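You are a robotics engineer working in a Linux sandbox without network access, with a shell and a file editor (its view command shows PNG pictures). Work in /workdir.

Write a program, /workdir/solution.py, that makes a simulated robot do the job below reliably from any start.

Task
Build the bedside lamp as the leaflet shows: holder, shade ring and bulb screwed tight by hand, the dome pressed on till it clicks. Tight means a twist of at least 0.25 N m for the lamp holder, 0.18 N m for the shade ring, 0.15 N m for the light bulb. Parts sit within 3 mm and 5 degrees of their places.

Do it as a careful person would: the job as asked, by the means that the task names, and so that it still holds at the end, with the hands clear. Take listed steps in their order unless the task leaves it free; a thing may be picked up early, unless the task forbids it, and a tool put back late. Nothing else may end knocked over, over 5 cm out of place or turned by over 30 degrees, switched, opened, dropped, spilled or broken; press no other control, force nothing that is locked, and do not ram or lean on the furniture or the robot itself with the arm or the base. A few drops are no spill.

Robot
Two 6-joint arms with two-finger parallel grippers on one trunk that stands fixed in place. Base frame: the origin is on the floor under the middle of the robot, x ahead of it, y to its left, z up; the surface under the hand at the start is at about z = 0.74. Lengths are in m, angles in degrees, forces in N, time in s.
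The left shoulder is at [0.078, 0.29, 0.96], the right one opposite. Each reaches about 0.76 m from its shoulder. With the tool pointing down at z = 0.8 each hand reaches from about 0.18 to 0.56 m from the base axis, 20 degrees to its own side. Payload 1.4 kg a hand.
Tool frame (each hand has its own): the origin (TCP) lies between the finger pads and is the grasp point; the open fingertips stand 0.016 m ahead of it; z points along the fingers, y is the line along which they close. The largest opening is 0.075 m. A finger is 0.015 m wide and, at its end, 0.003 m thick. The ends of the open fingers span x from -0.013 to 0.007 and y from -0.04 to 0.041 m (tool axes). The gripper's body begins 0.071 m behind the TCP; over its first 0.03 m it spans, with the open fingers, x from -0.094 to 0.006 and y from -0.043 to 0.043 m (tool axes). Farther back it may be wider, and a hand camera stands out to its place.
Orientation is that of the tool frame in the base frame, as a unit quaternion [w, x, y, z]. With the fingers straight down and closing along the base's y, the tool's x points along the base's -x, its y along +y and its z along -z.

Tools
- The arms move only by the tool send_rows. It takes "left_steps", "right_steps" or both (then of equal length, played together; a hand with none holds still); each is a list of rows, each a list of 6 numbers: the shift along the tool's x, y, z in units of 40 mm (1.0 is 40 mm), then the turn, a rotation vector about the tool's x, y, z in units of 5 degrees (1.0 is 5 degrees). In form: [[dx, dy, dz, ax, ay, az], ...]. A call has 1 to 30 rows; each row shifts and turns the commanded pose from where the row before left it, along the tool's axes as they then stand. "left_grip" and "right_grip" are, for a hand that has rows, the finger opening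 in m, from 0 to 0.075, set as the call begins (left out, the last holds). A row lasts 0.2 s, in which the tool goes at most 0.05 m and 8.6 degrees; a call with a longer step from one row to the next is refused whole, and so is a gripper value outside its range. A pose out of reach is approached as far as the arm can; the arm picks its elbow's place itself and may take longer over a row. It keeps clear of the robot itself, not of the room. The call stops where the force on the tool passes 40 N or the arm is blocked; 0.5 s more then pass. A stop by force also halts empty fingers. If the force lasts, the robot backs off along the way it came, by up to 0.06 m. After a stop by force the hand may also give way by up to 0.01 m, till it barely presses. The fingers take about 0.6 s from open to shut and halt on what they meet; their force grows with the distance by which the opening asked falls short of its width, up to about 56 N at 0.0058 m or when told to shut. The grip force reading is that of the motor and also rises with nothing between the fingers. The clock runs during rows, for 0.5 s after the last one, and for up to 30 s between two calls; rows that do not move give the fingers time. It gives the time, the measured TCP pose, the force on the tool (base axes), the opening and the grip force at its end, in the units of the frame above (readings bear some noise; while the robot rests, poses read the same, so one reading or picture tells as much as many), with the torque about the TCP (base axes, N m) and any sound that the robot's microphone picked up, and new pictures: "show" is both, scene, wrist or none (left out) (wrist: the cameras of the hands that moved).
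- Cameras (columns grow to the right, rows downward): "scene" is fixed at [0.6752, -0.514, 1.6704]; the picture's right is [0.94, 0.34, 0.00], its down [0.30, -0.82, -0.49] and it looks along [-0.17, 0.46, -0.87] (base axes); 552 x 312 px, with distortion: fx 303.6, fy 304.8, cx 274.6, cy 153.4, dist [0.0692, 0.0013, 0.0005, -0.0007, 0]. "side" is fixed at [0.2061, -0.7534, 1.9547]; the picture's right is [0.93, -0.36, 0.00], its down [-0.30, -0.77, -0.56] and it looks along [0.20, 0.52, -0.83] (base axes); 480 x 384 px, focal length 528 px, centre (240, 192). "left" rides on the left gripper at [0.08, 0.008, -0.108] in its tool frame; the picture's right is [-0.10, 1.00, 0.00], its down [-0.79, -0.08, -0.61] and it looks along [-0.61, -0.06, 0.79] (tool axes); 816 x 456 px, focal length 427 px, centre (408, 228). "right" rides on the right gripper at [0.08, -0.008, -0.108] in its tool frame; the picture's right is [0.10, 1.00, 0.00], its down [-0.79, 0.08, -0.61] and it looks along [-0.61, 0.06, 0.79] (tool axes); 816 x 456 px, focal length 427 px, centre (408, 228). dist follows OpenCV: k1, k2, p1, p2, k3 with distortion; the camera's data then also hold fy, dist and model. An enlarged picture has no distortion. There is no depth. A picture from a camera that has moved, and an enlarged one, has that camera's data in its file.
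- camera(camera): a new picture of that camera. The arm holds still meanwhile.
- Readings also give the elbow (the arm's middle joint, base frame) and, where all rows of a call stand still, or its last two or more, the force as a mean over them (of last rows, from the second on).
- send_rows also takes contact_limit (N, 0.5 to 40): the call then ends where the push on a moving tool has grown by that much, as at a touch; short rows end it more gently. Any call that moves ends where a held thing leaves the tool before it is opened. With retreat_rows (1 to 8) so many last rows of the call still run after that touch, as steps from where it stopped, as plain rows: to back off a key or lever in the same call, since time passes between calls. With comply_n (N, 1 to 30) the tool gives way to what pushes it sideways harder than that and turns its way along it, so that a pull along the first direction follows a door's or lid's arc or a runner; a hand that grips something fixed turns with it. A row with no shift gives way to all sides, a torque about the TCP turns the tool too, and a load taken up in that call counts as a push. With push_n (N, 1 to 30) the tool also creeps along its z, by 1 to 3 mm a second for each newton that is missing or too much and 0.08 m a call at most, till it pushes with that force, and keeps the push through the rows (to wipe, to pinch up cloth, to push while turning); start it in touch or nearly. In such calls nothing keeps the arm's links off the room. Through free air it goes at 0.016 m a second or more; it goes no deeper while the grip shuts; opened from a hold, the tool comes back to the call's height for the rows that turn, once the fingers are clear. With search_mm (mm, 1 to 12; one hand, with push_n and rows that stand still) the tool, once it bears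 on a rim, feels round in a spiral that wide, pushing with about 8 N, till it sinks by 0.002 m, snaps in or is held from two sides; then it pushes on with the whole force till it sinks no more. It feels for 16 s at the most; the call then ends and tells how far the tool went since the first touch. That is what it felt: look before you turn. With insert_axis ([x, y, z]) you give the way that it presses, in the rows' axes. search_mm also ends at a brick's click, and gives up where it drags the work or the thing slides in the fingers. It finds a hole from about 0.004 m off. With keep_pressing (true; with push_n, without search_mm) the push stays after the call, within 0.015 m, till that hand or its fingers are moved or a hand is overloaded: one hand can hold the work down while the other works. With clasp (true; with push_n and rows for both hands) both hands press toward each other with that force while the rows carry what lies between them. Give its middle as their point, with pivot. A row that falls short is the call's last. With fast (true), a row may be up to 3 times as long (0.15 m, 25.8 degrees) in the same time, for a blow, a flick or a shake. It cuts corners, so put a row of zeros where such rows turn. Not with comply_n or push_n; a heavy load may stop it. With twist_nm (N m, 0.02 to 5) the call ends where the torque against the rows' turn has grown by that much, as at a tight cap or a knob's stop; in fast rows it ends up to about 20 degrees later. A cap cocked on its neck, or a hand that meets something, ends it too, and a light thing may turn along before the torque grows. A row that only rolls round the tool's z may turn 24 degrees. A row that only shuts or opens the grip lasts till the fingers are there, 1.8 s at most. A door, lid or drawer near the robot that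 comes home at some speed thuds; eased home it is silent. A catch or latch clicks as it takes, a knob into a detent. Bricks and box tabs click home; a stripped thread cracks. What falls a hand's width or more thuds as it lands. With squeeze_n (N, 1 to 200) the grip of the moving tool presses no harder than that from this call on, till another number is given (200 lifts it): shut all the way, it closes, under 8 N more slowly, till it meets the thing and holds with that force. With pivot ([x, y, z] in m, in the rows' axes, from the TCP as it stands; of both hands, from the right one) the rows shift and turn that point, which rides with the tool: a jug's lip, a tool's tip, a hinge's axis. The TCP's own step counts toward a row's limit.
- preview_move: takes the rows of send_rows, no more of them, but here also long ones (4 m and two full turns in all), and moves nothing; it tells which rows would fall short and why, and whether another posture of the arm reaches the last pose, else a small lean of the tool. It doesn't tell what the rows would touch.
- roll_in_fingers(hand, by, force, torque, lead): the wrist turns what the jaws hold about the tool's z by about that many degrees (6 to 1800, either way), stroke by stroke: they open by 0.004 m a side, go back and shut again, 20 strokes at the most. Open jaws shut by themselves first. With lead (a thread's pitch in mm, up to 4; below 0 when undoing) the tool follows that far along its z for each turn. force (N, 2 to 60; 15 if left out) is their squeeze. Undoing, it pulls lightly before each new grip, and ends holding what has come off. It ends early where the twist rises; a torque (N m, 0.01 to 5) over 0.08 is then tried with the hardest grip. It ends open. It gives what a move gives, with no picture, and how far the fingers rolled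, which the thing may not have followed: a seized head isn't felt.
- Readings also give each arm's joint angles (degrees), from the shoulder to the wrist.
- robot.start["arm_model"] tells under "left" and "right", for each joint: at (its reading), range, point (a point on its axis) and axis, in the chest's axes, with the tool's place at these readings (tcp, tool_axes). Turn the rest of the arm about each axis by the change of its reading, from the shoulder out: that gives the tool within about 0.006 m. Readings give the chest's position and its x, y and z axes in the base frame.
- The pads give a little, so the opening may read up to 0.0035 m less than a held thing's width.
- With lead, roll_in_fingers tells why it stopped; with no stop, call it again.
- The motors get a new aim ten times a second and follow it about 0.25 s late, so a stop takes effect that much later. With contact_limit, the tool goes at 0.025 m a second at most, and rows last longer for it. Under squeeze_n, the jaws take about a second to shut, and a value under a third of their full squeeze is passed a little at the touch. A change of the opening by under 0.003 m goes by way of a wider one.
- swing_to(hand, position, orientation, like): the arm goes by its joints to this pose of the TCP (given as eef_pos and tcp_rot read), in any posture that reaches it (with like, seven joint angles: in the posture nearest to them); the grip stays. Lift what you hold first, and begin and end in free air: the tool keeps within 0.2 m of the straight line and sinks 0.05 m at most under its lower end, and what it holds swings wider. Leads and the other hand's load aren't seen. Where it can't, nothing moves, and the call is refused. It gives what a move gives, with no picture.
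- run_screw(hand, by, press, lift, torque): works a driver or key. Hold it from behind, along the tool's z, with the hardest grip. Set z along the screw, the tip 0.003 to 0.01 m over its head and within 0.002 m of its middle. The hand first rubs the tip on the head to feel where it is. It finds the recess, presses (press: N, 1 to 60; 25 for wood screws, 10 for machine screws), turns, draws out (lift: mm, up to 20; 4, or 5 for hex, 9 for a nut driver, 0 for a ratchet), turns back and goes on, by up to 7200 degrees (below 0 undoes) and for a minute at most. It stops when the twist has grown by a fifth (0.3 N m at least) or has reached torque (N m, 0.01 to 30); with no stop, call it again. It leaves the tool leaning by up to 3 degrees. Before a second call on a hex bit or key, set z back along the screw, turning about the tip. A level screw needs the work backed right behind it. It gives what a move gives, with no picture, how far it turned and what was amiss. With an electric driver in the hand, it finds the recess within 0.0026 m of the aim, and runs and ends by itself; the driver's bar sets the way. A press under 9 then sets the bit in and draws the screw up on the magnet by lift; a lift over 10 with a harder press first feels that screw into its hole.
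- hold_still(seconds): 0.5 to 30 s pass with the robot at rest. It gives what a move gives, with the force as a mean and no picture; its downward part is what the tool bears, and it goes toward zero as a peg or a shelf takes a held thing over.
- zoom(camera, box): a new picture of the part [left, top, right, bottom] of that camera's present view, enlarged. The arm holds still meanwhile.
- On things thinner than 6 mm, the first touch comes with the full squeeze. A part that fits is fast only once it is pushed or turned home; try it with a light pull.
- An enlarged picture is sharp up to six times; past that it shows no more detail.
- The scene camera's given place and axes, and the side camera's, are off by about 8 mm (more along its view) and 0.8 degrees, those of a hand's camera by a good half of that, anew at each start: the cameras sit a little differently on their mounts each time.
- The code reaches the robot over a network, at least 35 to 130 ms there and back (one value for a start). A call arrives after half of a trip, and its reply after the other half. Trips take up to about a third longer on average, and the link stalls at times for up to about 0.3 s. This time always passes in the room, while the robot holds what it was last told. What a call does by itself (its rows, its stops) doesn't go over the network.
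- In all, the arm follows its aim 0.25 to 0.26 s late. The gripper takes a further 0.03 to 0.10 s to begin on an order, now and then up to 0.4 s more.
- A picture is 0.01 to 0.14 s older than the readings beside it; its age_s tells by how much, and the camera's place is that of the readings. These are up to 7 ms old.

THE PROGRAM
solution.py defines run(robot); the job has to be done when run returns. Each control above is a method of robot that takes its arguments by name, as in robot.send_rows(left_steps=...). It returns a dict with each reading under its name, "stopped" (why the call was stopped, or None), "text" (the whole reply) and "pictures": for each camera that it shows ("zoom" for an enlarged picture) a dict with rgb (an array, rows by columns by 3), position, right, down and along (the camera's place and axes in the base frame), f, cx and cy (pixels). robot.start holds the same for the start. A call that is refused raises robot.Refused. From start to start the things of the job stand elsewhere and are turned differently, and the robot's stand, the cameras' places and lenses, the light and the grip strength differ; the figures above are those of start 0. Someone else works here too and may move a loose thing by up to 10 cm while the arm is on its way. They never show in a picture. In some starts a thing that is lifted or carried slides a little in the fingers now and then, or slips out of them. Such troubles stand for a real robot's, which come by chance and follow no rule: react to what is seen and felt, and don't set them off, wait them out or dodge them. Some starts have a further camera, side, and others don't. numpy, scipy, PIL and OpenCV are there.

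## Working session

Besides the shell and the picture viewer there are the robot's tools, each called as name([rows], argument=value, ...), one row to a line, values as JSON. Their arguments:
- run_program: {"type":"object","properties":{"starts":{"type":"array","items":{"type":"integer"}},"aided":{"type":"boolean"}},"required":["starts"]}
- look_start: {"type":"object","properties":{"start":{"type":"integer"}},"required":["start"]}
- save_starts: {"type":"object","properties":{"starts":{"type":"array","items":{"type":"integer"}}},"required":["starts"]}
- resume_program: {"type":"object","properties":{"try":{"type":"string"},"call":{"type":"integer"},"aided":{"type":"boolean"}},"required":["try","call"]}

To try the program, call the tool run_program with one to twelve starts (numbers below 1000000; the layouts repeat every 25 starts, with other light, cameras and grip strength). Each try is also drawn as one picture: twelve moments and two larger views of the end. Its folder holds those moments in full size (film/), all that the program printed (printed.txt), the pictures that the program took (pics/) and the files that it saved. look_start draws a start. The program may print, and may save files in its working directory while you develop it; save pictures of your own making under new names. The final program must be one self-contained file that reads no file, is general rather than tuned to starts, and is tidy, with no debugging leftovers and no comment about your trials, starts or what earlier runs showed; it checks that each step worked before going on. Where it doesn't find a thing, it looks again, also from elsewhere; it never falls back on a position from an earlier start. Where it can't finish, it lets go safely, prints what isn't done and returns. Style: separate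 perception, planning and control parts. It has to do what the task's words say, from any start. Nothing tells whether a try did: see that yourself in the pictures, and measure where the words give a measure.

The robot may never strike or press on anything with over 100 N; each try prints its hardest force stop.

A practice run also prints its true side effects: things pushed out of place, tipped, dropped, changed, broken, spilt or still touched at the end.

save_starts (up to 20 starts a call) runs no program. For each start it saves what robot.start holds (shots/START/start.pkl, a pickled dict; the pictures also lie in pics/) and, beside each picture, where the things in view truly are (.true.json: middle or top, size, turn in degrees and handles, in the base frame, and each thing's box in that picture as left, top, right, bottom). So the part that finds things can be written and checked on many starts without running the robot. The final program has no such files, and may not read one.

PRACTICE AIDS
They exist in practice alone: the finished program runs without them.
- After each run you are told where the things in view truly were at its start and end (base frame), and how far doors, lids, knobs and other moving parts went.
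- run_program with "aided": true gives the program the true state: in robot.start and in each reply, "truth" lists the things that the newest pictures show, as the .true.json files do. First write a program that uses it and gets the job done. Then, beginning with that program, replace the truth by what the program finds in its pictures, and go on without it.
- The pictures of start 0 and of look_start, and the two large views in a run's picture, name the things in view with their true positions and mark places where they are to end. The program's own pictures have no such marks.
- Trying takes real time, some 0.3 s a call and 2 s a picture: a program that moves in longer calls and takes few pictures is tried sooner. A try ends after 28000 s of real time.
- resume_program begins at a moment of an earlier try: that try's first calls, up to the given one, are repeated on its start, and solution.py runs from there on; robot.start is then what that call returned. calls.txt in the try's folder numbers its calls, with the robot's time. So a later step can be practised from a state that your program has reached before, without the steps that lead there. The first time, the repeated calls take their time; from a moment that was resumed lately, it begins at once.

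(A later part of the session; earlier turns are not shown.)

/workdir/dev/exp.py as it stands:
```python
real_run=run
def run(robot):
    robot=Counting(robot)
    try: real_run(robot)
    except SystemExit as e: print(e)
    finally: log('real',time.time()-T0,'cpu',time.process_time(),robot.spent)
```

```bash
cd /workdir; ls; ls runs | tail -20; wc -l src/*.py dev/*.py solution.py; cat build.sh
```

```text
build.sh
dev
pics
runs
shots
solution.py
src
start0
view
037_start14
037_start20
037_start22
037_start5
038_start0
038_start1
038_start2
038_start3
039_start10
039_start11
039_start13
039_start15
039_start16
039_start18
039_start19
039_start21
039_start24
039_start4
039_start5
039_start6
   385 src/a_head.py
   521 src/b_see.py
   303 src/c_plan.py
   242 src/d_move.py
   659 src/e_job.py
    16 dev/an1.py
    17 dev/an2.py
    29 dev/an3.py
    20 dev/an4.py
    21 dev/an5.py
    36 dev/an6.py
    38 dev/an7.py
    12 dev/an8.py
     5 dev/an9.py
   108 dev/base.py
    29 dev/cal1.py
    38 dev/cal2.py
    29 dev/cal3.py
    26 dev/col1.py
    37 dev/dbg1.py
    14 dev/det1.py
    14 dev/det2.py
     6 dev/exp.py
    61 dev/exp_screw.py
     7 dev/exp_stack.py
    10 dev/exp_survey.py
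    10 dev/f2.py
    76 dev/f3.py
    16 dev/far.py
    64 dev/fing.py
    69 dev/fitprof.py
    78 dev/harness.py
    14 dev/kd1.py
    42 dev/kin.py
    23 dev/lay.py
    18 dev/lay2.py
    23 dev/lay3.py
    36 dev/lib0.py
     5 dev/load.py
    85 dev/mock.py
    15 dev/mont.py
    17 dev/plot.py
    51 dev/refine.py
    18 dev/sh1.py
     6 dev/sh2.py
    17 dev/site.py
    25 dev/surv.py
    23 dev/surv2.py
     5 dev/t1.py
    16 dev/t2.py
     6 dev/t3.py
     8 dev/t4.py
     6 dev/t5.py
    12 dev/ti1.py
     7 dev/truth.py
   147 dev/vis.py
  2194 solution.py
  5815 total
#!/bin/bash
cd /workdir
if [ "$1" = final ]; then cat src/*.py | grep -v "#dev$" > solution.py; else cat src/*.py dev/harness.py ${@:-dev/exp.py} > solution.py; fi
python -c "exec(open('/workdir/solution.py').read())"
```

```bash
cd /workdir; cat src/a_head.py
```

```text
"""Builds the bedside lamp with two arms.

The file has four parts: geometry, perception, planning and control, followed by the job itself.
Lengths are in metres and angles in radians unless a name or a comment says otherwise.
"""
from functools import partial

import cv2
import numpy as np
from scipy.sparse import coo_matrix
from scipy.sparse.csgraph import dijkstra
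from scipy.spatial import ConvexHull, cKDTree
from scipy.spatial.transform import Rotation

MM = 0.001
DEG = np.pi / 180
TABLE = 0.74
UP = np.array([0.0, 0.0, 1.0])
SIDES = ("left", "right")


class Trouble(Exception):
    """A step did not work out."""


# ======================================================================================
# Geometry
# ======================================================================================

def turn(vector):
    """Rotation matrix (or matrices) of a rotation vector."""
    vector = np.asarray(vector, float)
    return Rotation.from_rotvec(vector.reshape(-1, 3)).as_matrix().reshape(vector.shape[:-1] + (3, 3))


def turn_vector(matrix):
    """Rotation vector(s) of a rotation matrix."""
    return Rotation.from_matrix(matrix.reshape(-1, 3, 3)).as_rotvec().reshape(matrix.shape[:-2] + (3,))


def unit(vector):
    return vector / np.maximum(np.linalg.norm(vector, axis=-1, keepdims=True), 1e-12)


def length(vector):
    return np.linalg.norm(vector, axis=-1)


def apply(matrix, vector):
    return (matrix @ np.asarray(vector)[..., None])[..., 0]


def inverse(matrix):
    return np.swapaxes(matrix, -1, -2)


def turn_onto(source, target):
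    """The shortest rotation that takes one direction onto another."""
    axis = np.cross(source, target)
    return turn(unit(axis) * np.arctan2(length(axis), source @ target))


def angle_between(first, second):
    return np.arccos(np.clip(unit(first) @ unit(second), -1, 1))


def wrap(angle):
    return (angle + np.pi) % (2 * np.pi) - np.pi


def heading(angle):
    return np.array([np.cos(angle), np.sin(angle), 0.0])


def bearing(vector):
    return np.arctan2(vector[..., 1], vector[..., 0])


def grid(xs, ys, zs):
    return np.stack(np.meshgrid(xs, ys, zs), -1).reshape(-1, 3)


def tool_axes(yaw, pitch=0.0):
    """Tool pointing down, then pitched away from its camera's side, then yawed."""
    return turn(np.multiply.outer(yaw, UP)) @ turn(np.multiply.outer(pitch, [0, -1, 0])) @ np.diag([-1.0, 1, -1])


class Chain:
    """Kinematics of one arm. Every method takes one posture or an array of them."""

    JOINTS = [0, 1, 3, 4, 5, 6]

    def __init__(self, model, chest_position, chest_axes):
        chest = np.array(chest_axes, float)
        self.points = np.array(model["point"])[self.JOINTS] @ chest + chest_position
        self.axes = unit(np.array(model["axis"])[self.JOINTS] @ chest)
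        self.rest = np.array(model["at"])[self.JOINTS] * DEG
        self.limits = np.array(model["range"])[self.JOINTS].T * DEG
        self.tcp = np.array(model["tcp"]) @ chest + chest_position
        self.tool = turn(turn_vector((np.array(model["tool_axes"]) @ chest).T))
        self.cross = np.cross(np.eye(3), self.axes[:, None])

    def frames(self, joints):
        """The tool's position and axes, and each joint's point and axis."""
        angle = (joints - self.rest)[..., None, None]
        own = np.eye(3) + np.sin(angle) * self.cross + (1 - np.cos(angle)) * (self.cross @ self.cross)
        shape = joints.shape[:-1]
        rotation, point = np.broadcast_to(np.eye(3), shape + (3, 3)), np.broadcast_to(self.points[0], shape + (3,))
        points, axes = [], []
        for k, link in enumerate(np.diff(np.vstack([self.points, self.tcp]), axis=0)):
            points.append(point)
            axes.append(rotation @ self.axes[k])
            rotation = rotation @ own[..., k, :, :]
            point = point + rotation @ link
        return point, rotation @ self.tool, np.stack(points, -2), np.stack(axes, -2)

    def pose(self, joints):
        return self.frames(joints)[:2]

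    def mismatch(self, joints, position, rotation):
        """The step from the tool's pose to the given one, and the arm's Jacobian."""
        tcp, tool, points, axes = self.frames(joints)
        step = np.concatenate([position - tcp, turn_vector(rotation @ inverse(tool))], -1)
        return step, inverse(np.concatenate([np.cross(axes, tcp[..., None, :] - points), axes], -1))

    def solve(self, position, rotation, seed=None):
        """Joint angles for a pose, elbow up, and whether they reach it."""
        if seed is None:
            seed = np.broadcast_to(np.array([0, 30, 80, 45, 90, 0]) * DEG, np.shape(position)[:-1] + (6,)).copy()
            way, handed = bearing(position - self.points[0]), np.sign(self.axes[0, 2])
            seed[..., 0] = handed * way
            seed[..., 5] = handed * wrap(way - bearing(np.cross(rotation[..., 1], UP)))
        joints = np.broadcast_to(seed, np.shape(position)[:-1] + (6,))
        for _ in range(30):
            step, jacobian = self.mismatch(joints, position, rotation)
            if np.abs(step).max() < 2e-5:
                break
            change = np.linalg.solve(inverse(jacobian) @ jacobian + 1e-5 * np.eye(6), inverse(jacobian) @ step[..., None])[..., 0]
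            change *= np.minimum(1, 0.4 / np.maximum(np.abs(change).max(-1, keepdims=True), 1e-12))
            joints = np.clip(joints + change, self.limits[0] - 8 * DEG, self.limits[1] + 8 * DEG)
        return joints, np.abs(step).max(-1) < 2e-4

    def measured(self, reply, side):
        """Joint angles of a reply, sharpened with its finer reading of the tool's position."""
        joints = np.array(reply[side + "_joint angles"])[self.JOINTS] * DEG
        w, x, y, z = reply[side + "_tcp_rot"]
        step, jacobian = self.mismatch(joints, np.array(reply[side + "_eef_pos"]), Rotation.from_quat([x, y, z, w]).as_matrix())
        weighted = jacobian.T / np.repeat([0.1 * MM, 0.05 * DEG], 3) ** 2
        return joints + np.linalg.solve(weighted @ jacobian + np.eye(6) / (0.03 * DEG) ** 2, weighted @ step)


def arc(r, z, wide, high, first, last):
    angles = np.linspace(first, last, 14) * DEG
    return list(zip(r + wide * np.cos(angles), z + high * np.sin(angles)))


class Shape:
    """A solid of revolution, given by its section as (radius, height) corners in millimetres."""

    GRAIN = 0.25 * MM

    def __init__(self, corners, colour):
        section = np.array(corners, float) * MM
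        self.colour = colour
        self.radius, self.height = section.max(0)
        sides = np.roll(section, -1, 0) - section
        normals = unit(sides[:, ::-1] * [1, -1])
        before = np.roll(normals, 1, 0)
        sharp = (normals * before).sum(1) < np.cos(25 * DEG)
        first = np.where(sharp[:, None], normals, unit(normals + before))
        last = np.where(np.roll(sharp, -1)[:, None], normals, np.roll(first, -1, 0))
        skin = []
        for k in np.flatnonzero(section[:, 0] + np.roll(section[:, 0], -1) > 0):
            t = np.linspace(0, 1, int(40 * length(sides[k]) / max(self.radius, self.height)) + 2)[:, None]
            skin.append(np.hstack([section[k] + t * sides[k], first[k] + t * (last[k] - first[k])]))
        self.skin = np.vstack(skin)
        self.creases = section[sharp & (section[:, 0] > MM)]
        filled = np.zeros((int(self.height / self.GRAIN) + 9, int(self.radius / self.GRAIN) + 9), np.uint8)
        cv2.fillPoly(filled, [np.round((section / self.GRAIN + [0, 4]) * 16).astype(np.int32)], 1, shift=4)
        self.solid = cv2.erode(filled, np.ones((3, 3), np.uint8)) > 0
        self.cloud = self._spread(self.skin[:, :2], 6 * MM)
        self.section = section

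    @staticmethod
    def _spread(section, spacing):
        """Points over the surface, about a spacing apart."""
        kept = [section[0]]
        for point in section:
            if length(point - kept[-1]) > 0.8 * spacing:
                kept.append(point)
        rings = []
        for r, z in kept:
            angles = np.linspace(0, 2 * np.pi, int(np.clip(2 * np.pi * r / spacing, 6, 28)), endpoint=False) + z * 300
            rings.append(np.stack([r * np.cos(angles), r * np.sin(angles), np.full_like(angles, z)], 1))
        return np.vstack(rings)

    def hides(self, points, eye):
        """Which points the solid hides from the eye (all in the solid's own frame)."""
        rays = unit(eye - points)
        middle = UP * self.height / 2 - points
        nearest = (middle * rays).sum(1)
        half = np.sqrt(np.maximum(self.radius ** 2 + self.height ** 2 / 4 - (middle ** 2).sum(1) + nearest ** 2, 0))
        near = (half > 0) & (nearest + half > 0)
        start = np.maximum(nearest - half, 0.4 * MM)[near, None]
        steps = start + np.maximum((nearest + half)[near, None] - start, 0) * np.linspace(0, 1, 70) ** 1.5
        along = points[near, None] + steps[..., None] * rays[near, None]
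        row = np.clip(along[..., 2] / self.GRAIN + 4.5, 0, self.solid.shape[0] - 1).astype(int)
        column = np.clip(np.hypot(along[..., 0], along[..., 1]) / self.GRAIN + 0.5, 0, self.solid.shape[1] - 1).astype(int)
        hidden = np.zeros(len(points), bool)
        hidden[near] = self.solid[row, column].any(1)
        return hidden

    def edges(self, eye, count=72):
        """Visible points of the contour and the creases, with their normals across the sight line."""
        facing = bearing(eye)
        angles = facing + (np.arange(count) + 0.5) * 2 * np.pi / count
        r, z, nr, nz = self.skin.T
        level, sweep = nr * r + nz * (z - eye[2]), nr * np.hypot(eye[0], eye[1])
        grazing = level[:, None] - sweep[:, None] * np.cos(angles - facing)
        i, j = np.nonzero(grazing[:-1] * grazing[1:] < 0)
        share = (grazing[i, j] / (grazing[i, j] - grazing[i + 1, j]))[:, None]
        flank = np.abs(level) < np.abs(sweep)
        aside = np.arccos(level[flank] / sweep[flank])
        skin = np.vstack([self.skin[i] * (1 - share) + self.skin[i + 1] * share, self.skin[flank], self.skin[flank]])
        around = np.concatenate([angles[j], facing + aside, facing - aside])
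        outward = np.stack([np.cos(around), np.sin(around), 0 * around], 1)
        points, normals = [outward * skin[:, :1] + UP * skin[:, 1:2]], [outward * skin[:, 2:3] + UP * skin[:, 3:]]
        outward = np.stack([np.cos(angles), np.sin(angles), 0 * angles], 1)
        for r, z in self.creases:
            points.append(outward * r + UP * z)
            normals.append(np.cross(np.cross(UP, outward), points[-1] - eye))
        points, normals = np.vstack(points), np.vstack(normals)
        seen = ~self.hides(points, eye)
        return points[seen], normals[seen]

    def distance(self, points):
        """Distance from the cylinder that encloses the solid."""
        return np.maximum(length(points[..., :2]) - self.radius, np.abs(points[..., 2] - self.height / 2) - self.height / 2)


SHAPES = {
    "foot": Shape([(0, 0), (57.5, 0), (57.5, 15), (56, 16.5), (4.75, 16.5), (4.75, 140.5), (3.3, 142), (0, 142)], "grey"),
    "cover": Shape([(60, 0), (62.3, 0), (62.3, 16), (59.3, 19), (16, 20), (13, 23), (13, 34), (5.3, 34), (5.3, 14.5), (60, 14.5)], "dark"),
    "collar": Shape([(5.4, 0), (13, 0), (15, 2), (15, 9), (13, 11.1), (5.4, 11.1)], "brass"),
    "sleeve": Shape([(5.4, 0), (11.8, 0), (11.8, 39.7), (11.3, 40), (5.4, 40)], "wood"),
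    "bead": Shape([(5.4, 0)] + arc(8, 12, 11.8, 12, -90, 90) + [(5.4, 24)], "green"),
    "spacer": Shape([(5.4, 0), (21, 0), (22, 1), (22, 9), (21, 10.1), (5.4, 10.1)], "dark"),
    "holder": Shape([(0, 0), (23, 0), (23, 15.1), (18.3, 15.1), (18.5, 41.2), (17, 43.6), (14.8, 43.6), (14.8, 17), (0, 17)], "dark"),
    "shade": Shape([(19.5, 0), (54, 0), (70.1, 39.2), (67.1, 39.2), (52, 1.8), (19.5, 1.8)], "pale"),
    "ring": Shape([(19.1, 0), (24.6, 0), (24.6, 16), (19.1, 16)], "pale"),
    "bulb": Shape([(0, 0), (6, 0), (12.8, 6.2), (12.9, 20.5), (13.5, 21.5), (14.2, 27), (15.5, 32.2), (17.8, 38)] + arc(0, 53.7, 22.5, 22.5, -27, 90), "pale"),
    "dome": Shape([(0, 0), (65.7, 0), (65.7, 5)] + arc(0, 5, 70.2, 54.4, 0, 80.5) + [(11.5, 59.5), (7.5, 63), (7.3, 74.5), (6.2, 75.4), (0, 75.4)], "pale"),
    "stand": Shape([(0, 0), (26.9, 0), (26.9, 23.2), (13.6, 23.2), (13.6, 5), (0, 5)], "wood"),
}


class Thing:
    """A shape at a place: the middle of its underside, and its axis."""

    def __init__(self, name, position, axis=UP, shape=None):
        self.name, self.shape = name, shape or SHAPES[name]
        self.position, self.axis = np.array(position, float), np.array(axis, float)

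    @property
    def axes(self):
        return turn_onto(UP, self.axis)

    @property
    def middle(self):
        return self.at(self.shape.height / 2)

    @property
    def cloud(self):
        return self.shape.cloud @ self.axes.T + self.position

    def at(self, height):
        return self.position + self.axis * height

    def moved(self, position, axis=None):
        return Thing(self.name, position, self.axis if axis is None else axis, self.shape)

    def shifted(self, shift):
        return self.moved(self.position + shift)

    def carried(self, position, rotation):
        """This thing, given in a tool's frame, as it lies in the room."""
        return self.moved(position + rotation @ self.position, rotation @ self.axis)

    def within(self, position, rotation):
        """This thing as it lies in a tool's frame."""
        return self.moved((self.position - position) @ rotation, self.axis @ rotation)

    def hides(self, points, eye):
        axes = self.axes
        return self.shape.hides((points - self.position) @ axes, (eye - self.position) @ axes)


# Parts that can lie on their side, with the tilt at which they do (degrees), and those that are the same either way up.
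LYING = {"collar": 90, "sleeve": 90, "bead": 90, "spacer": 90, "holder": 99, "ring": 90, "bulb": 78.5}
REVERSIBLE = ("collar", "sleeve", "bead", "spacer", "ring")


def on_table(name, axis=UP):
    """A thing that rests on the table with that axis, its middle over the origin."""
    shape = SHAPES[name]
    lowest = (shape.section @ [-length(axis[:2]), axis[2]]).min()
    return Thing(name, UP * (TABLE - lowest) - axis * [1, 1, 0] * shape.height / 2, axis)


def lying_poses(name):
    yaws = np.arange(0, 180 if name in REVERSIBLE else 360, 15) * DEG if name in LYING else ()
    return [on_table(name, heading(yaw) * np.sin(LYING[name] * DEG) + UP * np.cos(LYING[name] * DEG)) for yaw in yaws]


class Block:
    """A convex piece of the gripper, in the tool's frame."""

    def __init__(self, corners):
        self.corners = np.array(corners, float) * MM
        planes = ConvexHull(self.corners).equations
        self.planes = planes[np.unique(planes.round(5), axis=0, return_index=True)[1]]

    @staticmethod
    def box(xs, ys, zs):
        return Block([(x, y, z) for x in xs for y in ys for z in zs])

    def distance(self, points):
        return (points @ self.planes[:, :3].T + self.planes[:, 3]).max(-1)

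    def hides(self, points, eye, grow):
        start = self.planes[:, :3] @ eye + self.planes[:, 3] - grow
        rate = (points - eye) @ self.planes[:, :3].T
        crossing = -start / np.where(np.abs(rate) < 1e-12, 1e-12, rate)
        return np.maximum(np.where(rate < 0, crossing, 0).max(1), 0) < np.minimum(np.where(rate >= 0, crossing, 1).min(1), 1)


# A finger's y is counted outward from its pad.
FINGER = [Block([(6, 0, 16), (-5.5, 0, 16), (6, 2.8, 16), (-5.5, 2.8, 16), (6, 0, -11), (6, 7.5, -11), (-28, 0, -11), (-28, 5, -11)]),
          Block([(6, 0, -11), (6, 7.5, -11), (-28, 0, -11), (-28, 5, -11), (7, 0, -71), (7, 28, -71), (7, 26, -56), (-90, 0, -71), (-90, 10, -71)])]
PALM = Block.box((-94, 7), (-46, 46), (-105, -71))
RACKS = Block.box((-94, 9), (-70, 70), (-105, -58))
WRIST = Block.box((-84, -4), (-40, 40), (-180, -105))
CAMERA = Block([(x, y, z) for x, z in ((0, -103), (98, -94), (112, -113), (78, -140), (0, -132)) for y in (-27, 27)])
FINGER_OUTLINE = np.array([(6.18, 25.88, -55.72), (5.92, 7.53, -11.09), (5.79, 2.69, 16.49), (5.71, 0, 15.49), (4.41, 0, 16.12),
                           (-5.16, 0, 16.02), (-17.02, 0, 3.01), (-25.95, 0, -10.23), (-41.46, 0, -33.17)]) * MM
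OPEN = 75 * MM


def from_pad(points, opening):
    """Tool-frame points as the nearer finger has them."""
    return np.stack([points[..., 0], np.abs(points[..., 1]) - opening / 2, points[..., 2]], -1)


class Gripper:
    """A hand at a pose, as something that stands in a camera's way."""

    def __init__(self, pose, opening, grow, blocks=(RACKS, WRIST, CAMERA)):
        self.pose, self.opening, self.grow, self.blocks = pose, opening, grow, blocks

    def hides(self, points, eye):
        tcp, tool = self.pose
        points, eye, pad = (points - tcp) @ tool, (eye - tcp) @ tool, np.array([0, self.opening / 2, 0])
        return np.any([block.hides(points, eye, self.grow) for block in self.blocks] +
                      [block.hides(points * flip - pad, eye * flip - pad, self.grow)
                       for block in FINGER for flip in ([1, 1, 1], [1, -1, 1])], 0)


def arm_balls(points):
    """Middles of balls, 45 mm in radius, that cover an arm from its base to its wrist, given its joints' points."""
    share = np.linspace(0, 1, 6)[:, None]
    links = [points[..., k, None, :] * (1 - share) + points[..., k + 1, None, :] * share for k in (1, 2)]
    return np.concatenate([points[..., :1, :]] + links + [points[..., 4:, :]], -2)


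class Limb:
    """An arm, as something that stands in a camera's way."""

    def __init__(self, frames):
        tcp, tool, points, _ = frames
        self.balls = np.vstack([arm_balls(points), tcp + np.array([(-0.04, 0, -0.12), (-0.04, 0, -0.07), (0, 0, -0.02)]) @ tool.T])

    def hides(self, points, eye):
        rays, balls = points - eye, self.balls - eye
        along = np.clip(unit(rays) @ balls.T, 0, length(rays)[:, None])
        return (length(balls) ** 2 - along ** 2 < 0.045 ** 2).any(1)
```

```bash
cd /workdir; cat src/b_see.py | head -280
```

```text
# ======================================================================================
# Perception
# ======================================================================================

class Rig:
    """An arm and its hand camera, with the errors that have been learnt about them.

    A posture is a pair of rows: the joint readings, and how far each joint's play is taken up (-1 to 1).
    The errors are the joints' offsets, play and flex under gravity, and a shift and a turn each of the base and the camera's mount.
    """

    OFFSETS, PLAY, FLEX, BASE, MOUNT = (slice(first, first + 6) for first in range(0, 30, 6))

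    def __init__(self, start, side):
        self.side = side
        self.chain = Chain(start["arm_model"][side], start["chest position"], start["chest axes"])
        tcp, tool = self.chain.pose(self.chain.measured(start, side))
        picture = start["pictures"][side]
        self.eye = (picture["position"] - tcp) @ tool
        self.eye_axes = tool.T @ picture_axes(picture)
        units = np.array([DEG] * 18 + [MM] * 3 + [DEG] * 3 + [MM] * 3 + [DEG] * 3)
        self.expected = units * np.ravel([(0, 0.3, 0, 0, 0, 0), (-0.18, -0.09, -0.02, -0.05, -0.08, -0.08), (0, 1.2, 0.2, 3.3, 4.7, 0),
                                          (0, 0, -2, 0, -0.9, 0), (0, 0, 0, 0, 0, 0)])
        self.spread = units * np.ravel([(0.5, 0.4, 0.4, 4, 4, 4), (0.02,) * 6, (0.01, 0.3, 0.5, 1, 1.3, 0.01),
                                        (15, 8, 5, 0.25, 0.4, 0.01), (4, 4, 4, 0.4, 0.4, 0.4)])
        self.errors = self.expected.copy()

    @property
    def base(self):
        return self.chain.points[0] + self.errors[self.BASE][:3]

    def bend(self, links, errors):
        """How far the hand's weight bends each joint."""
        tcp, _, points, axes = self.chain.frames(links)
        return (np.cross(UP, (points[..., 5:, :] + tcp[..., None, :]) / 2 - points) * axes).sum(-1) * errors[self.FLEX]

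    def frames(self, joints, errors=None):
        """Like Chain.frames, for joint readings, in the room."""
        errors = self.errors if errors is None else errors
        links, lean = joints + errors[self.OFFSETS], turn(errors[self.BASE][3:])
        tcp, tool, points, axes = self.chain.frames(links + self.bend(links, errors))
        shift = self.chain.points[0] + errors[self.BASE][:3] - lean @ self.chain.points[0]
        return tcp @ lean.T + shift, lean @ tool, points @ lean.T + shift, axes @ lean.T

    def tool(self, posture, errors=None):
        errors = self.errors if errors is None else errors
        return self.frames(posture[..., 0, :] + posture[..., 1, :] * errors[self.PLAY], errors)[:2]

    def camera(self, posture, errors=None):
        errors = self.errors if errors is None else errors
        position, rotation = self.tool(posture, errors)
        rotation = rotation @ turn(errors[self.MOUNT][3:])
        return position + rotation @ (self.eye + errors[self.MOUNT][:3]), rotation @ self.eye_axes

    def solve(self, position, rotation, seed=None):
        """Joint readings that put the tool at a pose, and their least distance from a joint limit (below 0: out of reach)."""
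        offsets, lean = self.errors[self.OFFSETS], turn(self.errors[self.BASE][3:])
        links, reached = self.chain.solve((position - self.base) @ lean + self.chain.points[0], lean.T @ rotation, None if seed is None else seed + offsets)
        joints = links - self.bend(links, self.errors) - offsets
        room = np.minimum(joints - self.chain.limits[0], self.chain.limits[1] - joints).min(-1)
        return joints, np.where(reached, room, -1.0)


def picture_axes(picture):
    return turn(turn_vector(np.stack([picture["right"], picture["down"], picture["along"]], 1)))


def sample(image, pixels):
    pixels = pixels.astype(np.float32)
    return cv2.remap(image, pixels[..., 0], pixels[..., 1], cv2.INTER_LINEAR, borderMode=cv2.BORDER_REPLICATE)


class View:
    """A picture with its camera. A hand camera's view also knows the arm's posture and the fingers' opening."""

    def __init__(self, picture, rig=None, posture=None, opening=None):
        self.rgb, self.focal = picture["rgb"], picture["f"]
        self.centre = np.array([picture["cx"], picture["cy"]]) - 0.5
        if "dist" in picture:
            lens = np.array([[self.focal, 0, self.centre[0]], [0, picture["fy"], self.centre[1]], [0, 0, 1]])
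            ideal = np.array([[self.focal, 0, self.centre[0]], [0, self.focal, self.centre[1]], [0, 0, 1]])
            self.rgb = cv2.undistort(self.rgb, lens, np.array(picture["dist"]), None, ideal)
        self.image = cv2.GaussianBlur(self.rgb.astype(np.float32), (0, 0), 0.7) + 12
        self.size = np.array(self.rgb.shape[1::-1])
        self.position, self.axes = np.array(picture["position"], float), picture_axes(picture)
        self.rig, self.posture, self.opening, self.blinds = rig, posture, opening, []
        self.refresh()

    def refresh(self):
        """Takes over the rig's latest calibration."""
        if self.rig:
            self.position, self.axes = self.rig.camera(self.posture)
            self.tool = self.rig.tool(self.posture)
            self.blinds = [Gripper(self.tool, self.opening, 0.8 * MM, [RACKS])]

    def local(self, points):
        return (points - self.position) @ self.axes

    def project(self, points):
        local = self.local(points)
        return local[..., :2] / np.maximum(local[..., 2:], 1e-3) * self.focal + self.centre

    def shows(self, points, others=()):
        """Which points lie in the picture and behind neither the fingers nor the other things."""
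        pixels = self.project(points)
        seen = (pixels > 2).all(1) & (pixels < self.size - 3).all(1) & (self.local(points)[:, 2] > 0.02)
        for other in [*self.blinds, *others]:
            if seen.any():
                seen[seen] = ~other.hides(points[seen], self.position)
        return seen

    def across(self, normals):
        return unit((normals @ self.axes)[:, :2])

    def outline(self, thing, others=(), spacing=3.0):
        """Points on the edges that a thing would show, and the edges' normals in the picture."""
        axes = thing.axes
        points, normals = thing.shape.edges((self.position - thing.position) @ axes)
        points, normals = points @ axes.T + thing.position, normals @ axes.T
        kept = np.unique((self.project(points) // spacing) @ [1, 5000], return_index=True)[1]
        kept = kept[self.shows(points[kept], others)]
        return points[kept], self.across(normals[kept])

    def leverage(self, points, normals):
        """How far each edge moves in the picture, along its normal, for a shift of its point."""
        local = self.local(points)
        slope = -(normals * local[:, :2]).sum(1, keepdims=True) / local[:, 2:]
        return np.hstack([normals, slope]) * self.focal / local[:, 2:] @ self.axes.T

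    def contrast(self, points, normals, reach):
        """Slope of the picture, and its brightness, at each whole pixel from -reach to reach along the normals."""
        line = self.project(points)[:, None] + np.arange(-reach - 1, reach + 2)[:, None] * normals[:, None]
        total = sum(sample(self.image, line + aside * normals[:, None, ::-1] * [-1, 1]) for aside in (-1, 0, 1))
        return length(total[:, 2:] - total[:, :-2]) / 2, total[:, 1:-1].mean(2)

    def seek(self, points, normals, reach):
        """Offset in pixels of the likeliest edge near each point, and how much to trust it (0 to 1)."""
        reach = int(np.ceil(reach)) + 1
        slope, brightness = self.contrast(points, normals, reach)
        strength, offsets = (slope / brightness)[:, 1:-1], np.arange(1 - reach, reach)
        crest = (slope[:, 1:-1] >= slope[:, :-2]) & (slope[:, 1:-1] >= slope[:, 2:])
        merit = crest * np.minimum(strength, 0.08 + 0.1 * strength) * np.exp(-2 * (offsets / reach) ** 2)
        best, fine, _ = peaks(slope, merit)
        return offsets[best] + fine, np.clip(strength[np.arange(len(best)), best] / 0.04, 0, 1) ** 2 * (merit.max(1) > 0)


def peaks(slope, merit):
    """For each row: the inner column of the highest merit, the slope's crest relative to it, and the slope there."""
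    best = merit.argmax(1)
    before, peak, after = (slope[np.arange(len(best)), best + k] for k in range(3))
    return best, np.clip(0.5 * (before - after) / np.minimum(before - 2 * peak + after, -1e-6), -0.5, 0.5), peak


def robust_step(jacobian, offsets, trust, scale, prior, pull):
    """Least-squares step that discounts outliers; prior is a precision, pull the step that it wants."""
    step = np.zeros(len(prior))
    for _ in range(6):
        weight = trust / (1 + ((offsets - jacobian @ step) / scale) ** 2) ** 2
        information = jacobian.T @ (jacobian * weight[:, None])
        step = np.linalg.solve(information + prior, jacobian.T @ (weight * offsets) + prior @ pull)
    return step, information


class Fit:
    """Things that move as one, fitted to the edges in a view.

    spread tells how far they may be from where they are thought to be (x, y, z), and tilt how far they may lean.
    point is where the first thing's axis is found at the pivot's height, and covariance how sure that is.
    support is the share of the outline that was found, out of count points.
    """

    def __init__(self, view, things, spread, others=(), tilt=1e-5, pivot=None):
        self.view, self.things, self.others = view, list(things), list(others)
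        self.pivot = things[0].shape.height / 2 if pivot is None else pivot
        self.support, self.count = 0.0, 0
        spread = np.concatenate([np.broadcast_to(spread, 3), [tilt] * 3])
        prior, self.covariance = np.diag(spread ** -2), np.diag(spread[:3] ** 2)
        start, upright = self.point, self.thing.axis
        if not self.trace():
            return
        self.shift(np.concatenate([self.search(spread[:3]), np.zeros(3)]))
        sway = np.clip(2 * tilt * things[0].shape.radius * view.focal / length(start - view.position), 4, 14)
        for reach, afresh in ((sway, True), (0.7 * sway, False), (0.5 * sway, False), (2, True), (2, False)):
            if afresh and not self.trace():
                return
            lever = view.leverage(self.points, self.normals)
            jacobian = np.hstack([lever, np.cross(self.points - self.point, lever)])
            offsets, trust = view.seek(self.points, self.normals, reach)
            pull = np.concatenate([start - self.point, np.cross(self.thing.axis, upright)])
            step, information = robust_step(jacobian, offsets, trust, max(0.3 * reach, 0.7), prior, pull)
            self.shift(step)
        self.count, self.covariance = len(offsets), np.linalg.inv(information + prior)[:3, :3]
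        self.support = np.mean((np.abs(offsets - jacobian @ step) < 1) & (trust > 0.2))

    @property
    def thing(self):
        return self.things[0]

    @property
    def point(self):
        return self.thing.at(self.pivot)

    def trace(self):
        outlines = [self.view.outline(thing, [t for t in self.things if t is not thing] + self.others) for thing in self.things]
        self.points, self.normals = (np.concatenate(column) for column in zip(*outlines))
        return len(self.points) >= 8

    def shift(self, step):
        pivot, rotation = self.point, turn(step[3:])
        self.points = pivot + step[:3] + (self.points - pivot) @ rotation.T
        self.things = [t.moved(pivot + step[:3] + rotation @ (t.position - pivot), rotation @ t.axis) for t in self.things]

    def search(self, spread):
        """The shift, out to three spreads, that lays most of the outline on edges."""
        lever = self.view.leverage(self.points, self.normals) * spread
        ways = np.linalg.svd(lever, full_matrices=False)[2]
        pixels = np.abs(lever @ ways.T).max(0)
        fineness = max(1.5, pixels.max() / 6)
        steps = grid(*[np.arange(-count, count + 1) * fineness / size for size in pixels + 1e-6 for count in [int(3 * size / fineness)]])
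        steps = steps[length(steps) < 3.01]
        reach = int(3 * length(pixels)) + 2
        strength = np.minimum(np.divide(*self.view.contrast(self.points, self.normals, reach)), 0.08)
        strength = cv2.GaussianBlur(strength, (0, 0), 0.6 * fineness, sigmaY=0.01)
        merit = strength[np.arange(len(lever)), np.rint(steps @ ways @ lever.T).astype(int) + reach].mean(1)
        return steps[(merit * (1 - 0.02 * length(steps) ** 2)).argmax()] @ ways * spread


def fit_in_hand(view, load, others, pivot=None):
    """Fits a part in its own hand's view; it may have slid, or swung about the line between the fingers."""
    best = Fit(view, [load], 0.8 * MM, others, 2 * DEG, pivot)
    tcp, tool = view.tool
    for swing in (0, 8, -8, 16, -16, 26, -26):
        if best.support > 0.66:
            break
        rotation = turn(tool[:, 1] * swing * DEG)
        fit = Fit(view, [load.moved(tcp + rotation @ (load.position - tcp), rotation @ load.axis)], 3.5 * MM, others, 4 * DEG, pivot)
        best = fit if fit.support > best.support + 0.04 else best
    return best


class Estimate:
    """A place that is known ever better as sightings of it come in."""

    def __init__(self, point, spread):
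        self.point, self.covariance = point, np.eye(3) * spread ** 2

    def blur(self, spread):
        self.covariance = self.covariance + np.eye(3) * spread ** 2

    def sight(self, origin, first, second):
        """Takes in that the place lies from the origin as the second fit's point lies from the first's."""
        ray = unit(first.point - first.view.position)
        noise = first.covariance + second.covariance + np.eye(3) * (0.2 * MM) ** 2 + np.outer(ray, ray) * (2 * MM) ** 2
        gain = self.covariance @ np.linalg.inv(self.covariance + noise)
        self.point = self.point + gain @ (origin + second.point - first.point - self.point)
        self.covariance = self.covariance - gain @ self.covariance

    @property
    def doubt(self):
        """The level direction in which the place is least sure, as long as the spread there."""
        variances, ways = np.linalg.eigh(self.covariance[:2, :2])
        return np.append(ways[:, 1], 0) * np.sqrt(variances[1])


def find_fingers(rig, views):
    """Learns how the hand camera sits on its mount from the dark outline of the open fingers. Gives the share found."""
    image = np.median([view.image.mean(2) for view in views], 0).astype(np.float32)
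    counts = (14, 12, 3, 2, 6, 6, 6, 6)
    sides = np.repeat(np.diff(FINGER_OUTLINE, axis=0), counts, 0)
    shares = np.concatenate([(np.arange(count) + 0.5) / count for count in counts])[:, None]
    finger = np.repeat(FINGER_OUTLINE[:-1], counts, 0) + shares * sides + [0, OPEN / 2, 0]
    points, sides = np.vstack([finger, finger * [1, -1, 1]]), np.vstack([sides, sides * [-1, 1, -1]])

    def project(points, mount):
        local = (points @ turn(mount[..., 3:]) - rig.eye - mount[..., None, :3]) @ rig.eye_axes
        return local[..., :2] / local[..., 2:] * views[0].focal + views[0].centre

    def outward(mount):
```

```bash
cd /workdir; cat src/b_see.py | tail -n +281
```

```text
        return unit(project(points + 0.01 * sides, mount) - project(points, mount))[:, ::-1] * [-1, 1]

    mounts = np.pad(grid(*[np.arange(-16, 17, 1.25) * MM] * 3), ((0, 0), (0, 3)))
    smooth, pixels, normals = cv2.GaussianBlur(np.log(image), (0, 0), 1.5), project(points, mounts), 2.5 * outward(np.zeros(6))
    mount = mounts[np.clip(sample(smooth, pixels + normals) - sample(smooth, pixels - normals), -0.1, 0.25).sum(1).argmax()]
    prior = np.diag(np.repeat([8 * MM, 0.6 * DEG], 3) ** -2)
    for reach in (5, 4, 3, 2, 2):
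        pixels, normals, offsets = project(points, mount), outward(mount), np.arange(-reach - 2, reach + 3)
        profile = sample(image, pixels[:, None] + offsets[:, None] * normals[:, None])
        slope = (profile[:, 2:] - profile[:, :-2]) / 2
        best, fine, height = peaks(slope, slope[:, 1:-1] * np.exp(-0.5 * (offsets[2:-2] / reach) ** 2))
        found, trust = offsets[2:-2][best] + fine, np.clip(height / profile.mean(1) / 0.04, 0, 1) ** 2 * (pixels[:, 1] < 395)
        jacobian = ((project(points, mount + np.eye(6) * 1e-6) - pixels) * normals).sum(2).T / 1e-6
        mount = mount + robust_step(jacobian, found, trust, 0.3 * reach, prior, -mount)[0]
    rig.errors[Rig.MOUNT] = rig.expected[Rig.MOUNT] = mount
    rig.spread[Rig.MOUNT] = np.repeat([0.35 * MM, 0.15 * DEG], 3)
    return np.mean((np.abs(found) < 1) & (trust > 0.2))


def edge_maps(view, blur):
    """How much of an edge there is round each pixel, for each of eight directions of its normal."""
    gx, gy = (cv2.Sobel(np.log(view.image), cv2.CV_32F, *order) / 8 for order in ((1, 0), (0, 1)))
    maps = []
    for c, s, _ in (heading(angle).astype(np.float32) for angle in np.arange(8) * np.pi / 8):
        directed = np.minimum(length(gx * c + gy * s), 0.1) - np.minimum(length(gy * c - gx * s), 0.1)
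        maps.append(cv2.GaussianBlur(np.maximum(directed, 0), (0, 0), blur))
    return np.array(maps)


def edge_kinds(normals):
    return np.round(bearing(normals) / np.pi * 8).astype(int) % 8


def align_view(view, things):
    """Moves a badly placed view until the things' outlines lie on its edges."""
    points, normals = (np.concatenate(column) for column in zip(*(view.outline(thing, spacing=9) for thing in things)))
    if len(points) < 20:
        return
    sway = np.arange(-10, 10.1, 0.5)
    turns = turn(np.stack(np.meshgrid(sway, sway, np.arange(-7.5, 7.6, 1.5)), -1).reshape(-1, 3) * DEG)
    maps, kinds, local, merit = edge_maps(view, 3), edge_kinds(normals), view.local(points), []
    for batch in np.array_split(turns, 40):
        turned = local @ batch
        pixels = (turned[..., :2] / turned[..., 2:] * view.focal + view.centre).round().astype(int)
        inside = (pixels >= 0).all(-1) & (pixels < view.size).all(-1)
        pixels = np.clip(pixels, 0, view.size - 1)
        merit.append((maps[kinds, pixels[..., 1], pixels[..., 0]] * inside).sum(1))
    position, axes = view.position, view.axes
    view.axes = axes @ turns[np.concatenate(merit).argmax()]
    prior = np.diag(1 / np.repeat([0.02, 0.1], 3) ** 2)
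    for reach in (14, 10, 7, 5, 3):
        points, normals = (np.concatenate(column) for column in zip(*(view.outline(thing) for thing in things)))
        lever = view.leverage(points, normals)
        pull = np.concatenate([position - view.position, turn_vector(axes @ view.axes.T)])
        step = robust_step(-np.hstack([lever, np.cross(points - view.position, lever)]), *view.seek(points, normals, reach),
                           0.25 * reach, prior, pull)[0]
        view.position, view.axes = view.position + step[:3], turn(step[3:]) @ view.axes


def mosaic(tiles):
    """One picture out of enlarged pictures from the same place."""
    focal = np.mean([tile["f"] for tile in tiles])
    corners = np.array([(np.array([[0, 0], tile["rgb"].shape[1::-1]]) - [tile["cx"], tile["cy"]]) * focal / tile["f"] for tile in tiles])
    first = corners.min((0, 1))
    size = (corners.max((0, 1)) - first).astype(int)
    rgb = np.zeros((size[1], size[0], 3), np.uint8)
    for tile, corner in zip(tiles, corners[:, 0] - first):
        scale = focal / tile["f"]
        warp = np.column_stack([np.eye(2) * scale, corner + (scale - 1) / 2])
        cv2.warpAffine(tile["rgb"], warp, tuple(size), rgb, cv2.INTER_CUBIC, cv2.BORDER_TRANSPARENT)
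    return {**tiles[0], "rgb": rgb, "f": focal, "cx": -first[0], "cy": -first[1]}


# Mean and spread of each material's colour beside the table's: logarithms of green, of red over green and of blue over green.
COLOURS = {"table": ((0, 0, 0), (0.3, 0.025, 0.03)), "grey": ((-0.2, -0.07, 0.12), (0.35, 0.035, 0.05)),
           "dark": ((-0.95, -0.04, 0.07), (0.6, 0.05, 0.07)), "brass": ((-0.25, 0.16, -0.75), (0.5, 0.09, 0.33)),
           "wood": ((-0.3, 0.18, -0.24), (0.4, 0.07, 0.11)), "green": ((-0.28, -0.22, -0.12), (0.45, 0.08, 0.11)),
           "pale": ((0.35, -0.05, 0.05), (0.4, 0.03, 0.04))}


def workspace(bases, spacing):
    """Shifts from the origin to places on the table that an arm may reach."""
    places = grid(np.arange(0.2, 0.82, spacing), np.arange(-0.72, 0.72, spacing), [0.0])
    return places[length(places[:, None, :2] - np.array(bases)[:, :2]).min(1) < 0.76]


class Finder:
    """Searches one view for things that rest on the table."""

    def __init__(self, view, bases):
        places = workspace(bases, 4 * MM)
        self.view, self.places, self.table = view, places[view.shows(places + UP * (TABLE + 0.01))], 0
        middle = self.places[(np.abs(self.places[:, 1]) < 0.45) & (self.places[:, 0] < 0.65)]
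        if len(middle):
            self.table = np.median(self.tints(self.read(view.image, middle + UP * TABLE)), 0)

    def read(self, image, points, *layer):
        column, row = np.moveaxis(np.clip(self.view.project(points) + 0.5, 0, self.view.size - 1).astype(int), -1, 0)
        return image[(*layer, row, column)]

    def tints(self, pixels):
        return np.log(pixels - 6) @ np.float32([[0, 1, 0], [1, -1, -1], [0, 0, 1]]) - self.table

    def likeness(self, pixels, colour):
        """How much more each pixel is like a material than like the table or like nothing known (0 to 1)."""
        tints = self.tints(pixels)
        own, table = (np.exp(-0.5 * length((tints - mean) / spread) ** 2) for mean, spread in np.float32([COLOURS[colour], COLOURS["table"]]))
        return own / (0.05 + np.maximum(own, table))

    def scan(self, model, likeness, edges):
        """Places where colour and edges suit a model that stands over the origin, as (merit, thing)."""
        spots = model.cloud[np.linspace(0, len(model.shape.cloud) - 1, 14).astype(int)]
        tint = self.read(likeness, spots + self.places[:, None]).mean(1)
        places, tint = self.places[tint > 0.3], tint[tint > 0.3]
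        apart = tint - 0.6 * self.read(likeness, 2 * spots - model.middle + places[:, None]).mean(1)
        cells, hits = (places[:, :2] // 0.05) @ [1, 100], []
        for cell in list(dict.fromkeys(cells[np.argsort(-apart)]))[:16]:
            near = places[cells == cell]
            points, normals = self.view.outline(model.shifted(near.mean(0)), spacing=4)
            if len(points) > 15:
                merit = self.read(edges, points + (near - near.mean(0))[:, None], edge_kinds(normals)).mean(1) * tint[cells == cell] ** 0.5
                hits.append((merit.max(), model.shifted(near[merit.argmax()])))
        return hits

    def candidates(self, wanted, known):
        """Things that the view seems to show, for each list of models."""
        edges, found, unclaimed = edge_maps(self.view, 2.2), [], np.ones(self.view.size[::-1], np.float32)
        for thing in known:
            if thing.name not in ("foot", "stand") and self.view.local(thing.cloud)[:, 2].min() > 0.02:
                cv2.fillConvexPoly(unclaimed, cv2.convexHull(self.view.project(thing.cloud).astype(np.int32)), 0.5)
        for models in wanted:
            likeness = self.likeness(self.view.image, models[0].shape.colour) * unclaimed
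            hits = sorted((hit for model in models for hit in self.scan(model, likeness, edges)), key=lambda hit: -hit[0])
            hits = [thing for _, thing in hits[:40] if stands_free(thing, known) and self.sees(thing, known)]
            found += [thing for merit, thing in (self.judge(hit, known) for hit in hits[:6]) if merit > 0.5]
        return found

    def sees(self, thing, known):
        return self.view.shows(thing.cloud[::3], known).mean() > 0.6

    def judge(self, thing, known):
        """Fits a thing that may be there. Gives its merit (about 0 to 1; a large fit is rarely chance) and the thing as fitted."""
        lying = thing.axis[2] < 0.9
        fit = Fit(self.view, [thing], [2.5 * MM, 2.5 * MM, 1 * MM], known, 5 * DEG if lying else 1e-5)
        spots = fit.thing.cloud[self.view.shows(fit.thing.cloud, known)]
        if fit.count < 25 or not len(spots):
            return 0, thing
        found = on_table(thing.name, turn(UP * (bearing(fit.thing.axis) - bearing(thing.axis))) @ thing.axis) if lying else thing
        tint = self.likeness(self.read(self.view.image, spots), thing.shape.colour).mean()
        return fit.support * tint ** 0.4 * (thing.shape.radius / 0.02) ** 0.12, found.shifted((fit.thing.middle - found.middle) * [1, 1, 0])


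def stands_free(thing, known):
    """Whether a thing takes up no room that a known one has."""
    others = [other for other in known if {thing.name, other.name} != {"bulb", "stand"}]
    return all(length((thing.middle - other.middle)[:2]) > 0.7 * (thing.shape.radius + other.shape.radius) and
               (thing.axis[2] > 0.9 or other.shape.distance((thing.cloud - other.position) @ other.axes).min() > -8 * MM) for other in others)


def credit(finders, thing, known):
    """How well the views that ought to show a thing bear it out (0 to 1); None if there are none."""
    merits = sorted(finder.judge(thing, known)[0] for finder in finders if finder.sees(thing, known))
    return np.mean(merits[len(merits) // 3:]) if merits else None


def find(finders, wanted, known):
    """Finds a thing for each list of models, where it can."""
    names, found = [models[0].name for models in wanted], []
    for finder in finders + finders[:1]:
        missing, rated = {models[0].name: models for models in wanted if models[0].name in names}, []
        if not missing:
            break
        in_stand = [Thing("bulb", other.at(5 * MM)) for other in known + found if other.name == "stand" and "bulb" in names]
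        for thing in in_stand + finder.candidates(missing.values(), known + found):
            if not any(other.name == thing.name and length(other.middle - thing.middle) < 3 * MM for _, other in rated):
                rated.append((credit(finders, thing, known + found) or 0, thing))
        for merit, thing in sorted(rated, key=lambda hit: -hit[0]):
            log('   cand', thing.name, round(merit, 2), thing.middle * 1000, thing.name in names and stands_free(thing, known + found) and finder.sees(thing, known + found)) if VERBOSE else 0  #dev
            if merit > 0.55 and thing.name in names and stands_free(thing, known + found) and (thing in in_stand or finder.sees(thing, known + found)):
                names.remove(thing.name)
                found.append(thing)
    return found


class Calibration:
    """Finds both rigs' errors and the places of the things on the table together, from all sightings."""

    def __init__(self, rigs):
        self.rigs = rigs
        self.sightings = {rig.side: [] for rig in rigs}
        self.guesses = {}

    def add(self, thing, fit):
        """Notes a fit of a thing that stands still."""
        view = fit.view
        self.guesses.setdefault(thing, thing.position.copy())
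        seen = view.local(fit.thing.middle)
        ray, distance = unit(seen), length(seen)
        pixel = distance / view.focal
        depth = distance * (0.006 + 0.3 * pixel / thing.shape.radius)
        floor = np.eye(3) * ((0.3 * MM) ** 2 + (0.0015 * distance) ** 2) + np.outer(ray, ray) * depth ** 2
        covariance = view.axes.T @ fit.covariance @ view.axes + floor
        self.sightings[view.rig.side].append((thing, view.posture, seen, np.linalg.cholesky(np.linalg.inv(covariance)).T))

    def solve(self, rounds=3):
        things = list(self.guesses)
        count = len(self.rigs[0].errors)
        size = count * len(self.rigs)
        for _ in range(rounds):
            precision = np.concatenate([rig.spread for rig in self.rigs] + [[30 * MM] * 2 * len(things)]) ** -2
            pull = np.concatenate([rig.expected - rig.errors for rig in self.rigs] + [(self.guesses[t] - t.position)[:2] for t in things])
            normal, wanted = np.diag(precision), precision * pull
            for number, rig in enumerate(self.rigs):
                if not self.sightings[rig.side]:
                    continue
                owners, postures, seen, whiten = zip(*self.sightings[rig.side])
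                postures, seen, whiten = np.array(postures), np.array(seen), np.array(whiten)
                middles = np.array([thing.middle for thing in owners])

                def misses(errors):
                    position, axes = rig.camera(postures, errors)
                    return apply(whiten, apply(inverse(axes), middles - position) - seen)

                miss = misses(rig.errors)
                jacobian = np.zeros((len(owners), 3, len(precision)))
                for k, nudge in enumerate(np.eye(count) * 1e-6):
                    jacobian[..., count * number + k] = (misses(rig.errors + nudge) - miss) / 1e-6
                by_place = whiten @ inverse(rig.camera(postures)[1])
                for row, thing in enumerate(owners):
                    column = size + 2 * things.index(thing)
                    jacobian[row, :, column:column + 2] = by_place[row, :, :2]
                scale = max(2.5, 1.5 * np.median(length(miss)))
                weight = np.repeat(1 / (1 + (length(miss) / scale) ** 2), 3)
                jacobian = jacobian.reshape(-1, len(precision))
                normal += jacobian.T @ (jacobian * weight[:, None])
                wanted -= jacobian.T @ (weight * miss.ravel())
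            step = np.linalg.solve(normal, wanted)
            for number, rig in enumerate(self.rigs):
                rig.errors += step[count * number:count * (number + 1)]
            for thing, shift in zip(things, step[size:].reshape(-1, 2)):
                thing.position[:2] += shift
```

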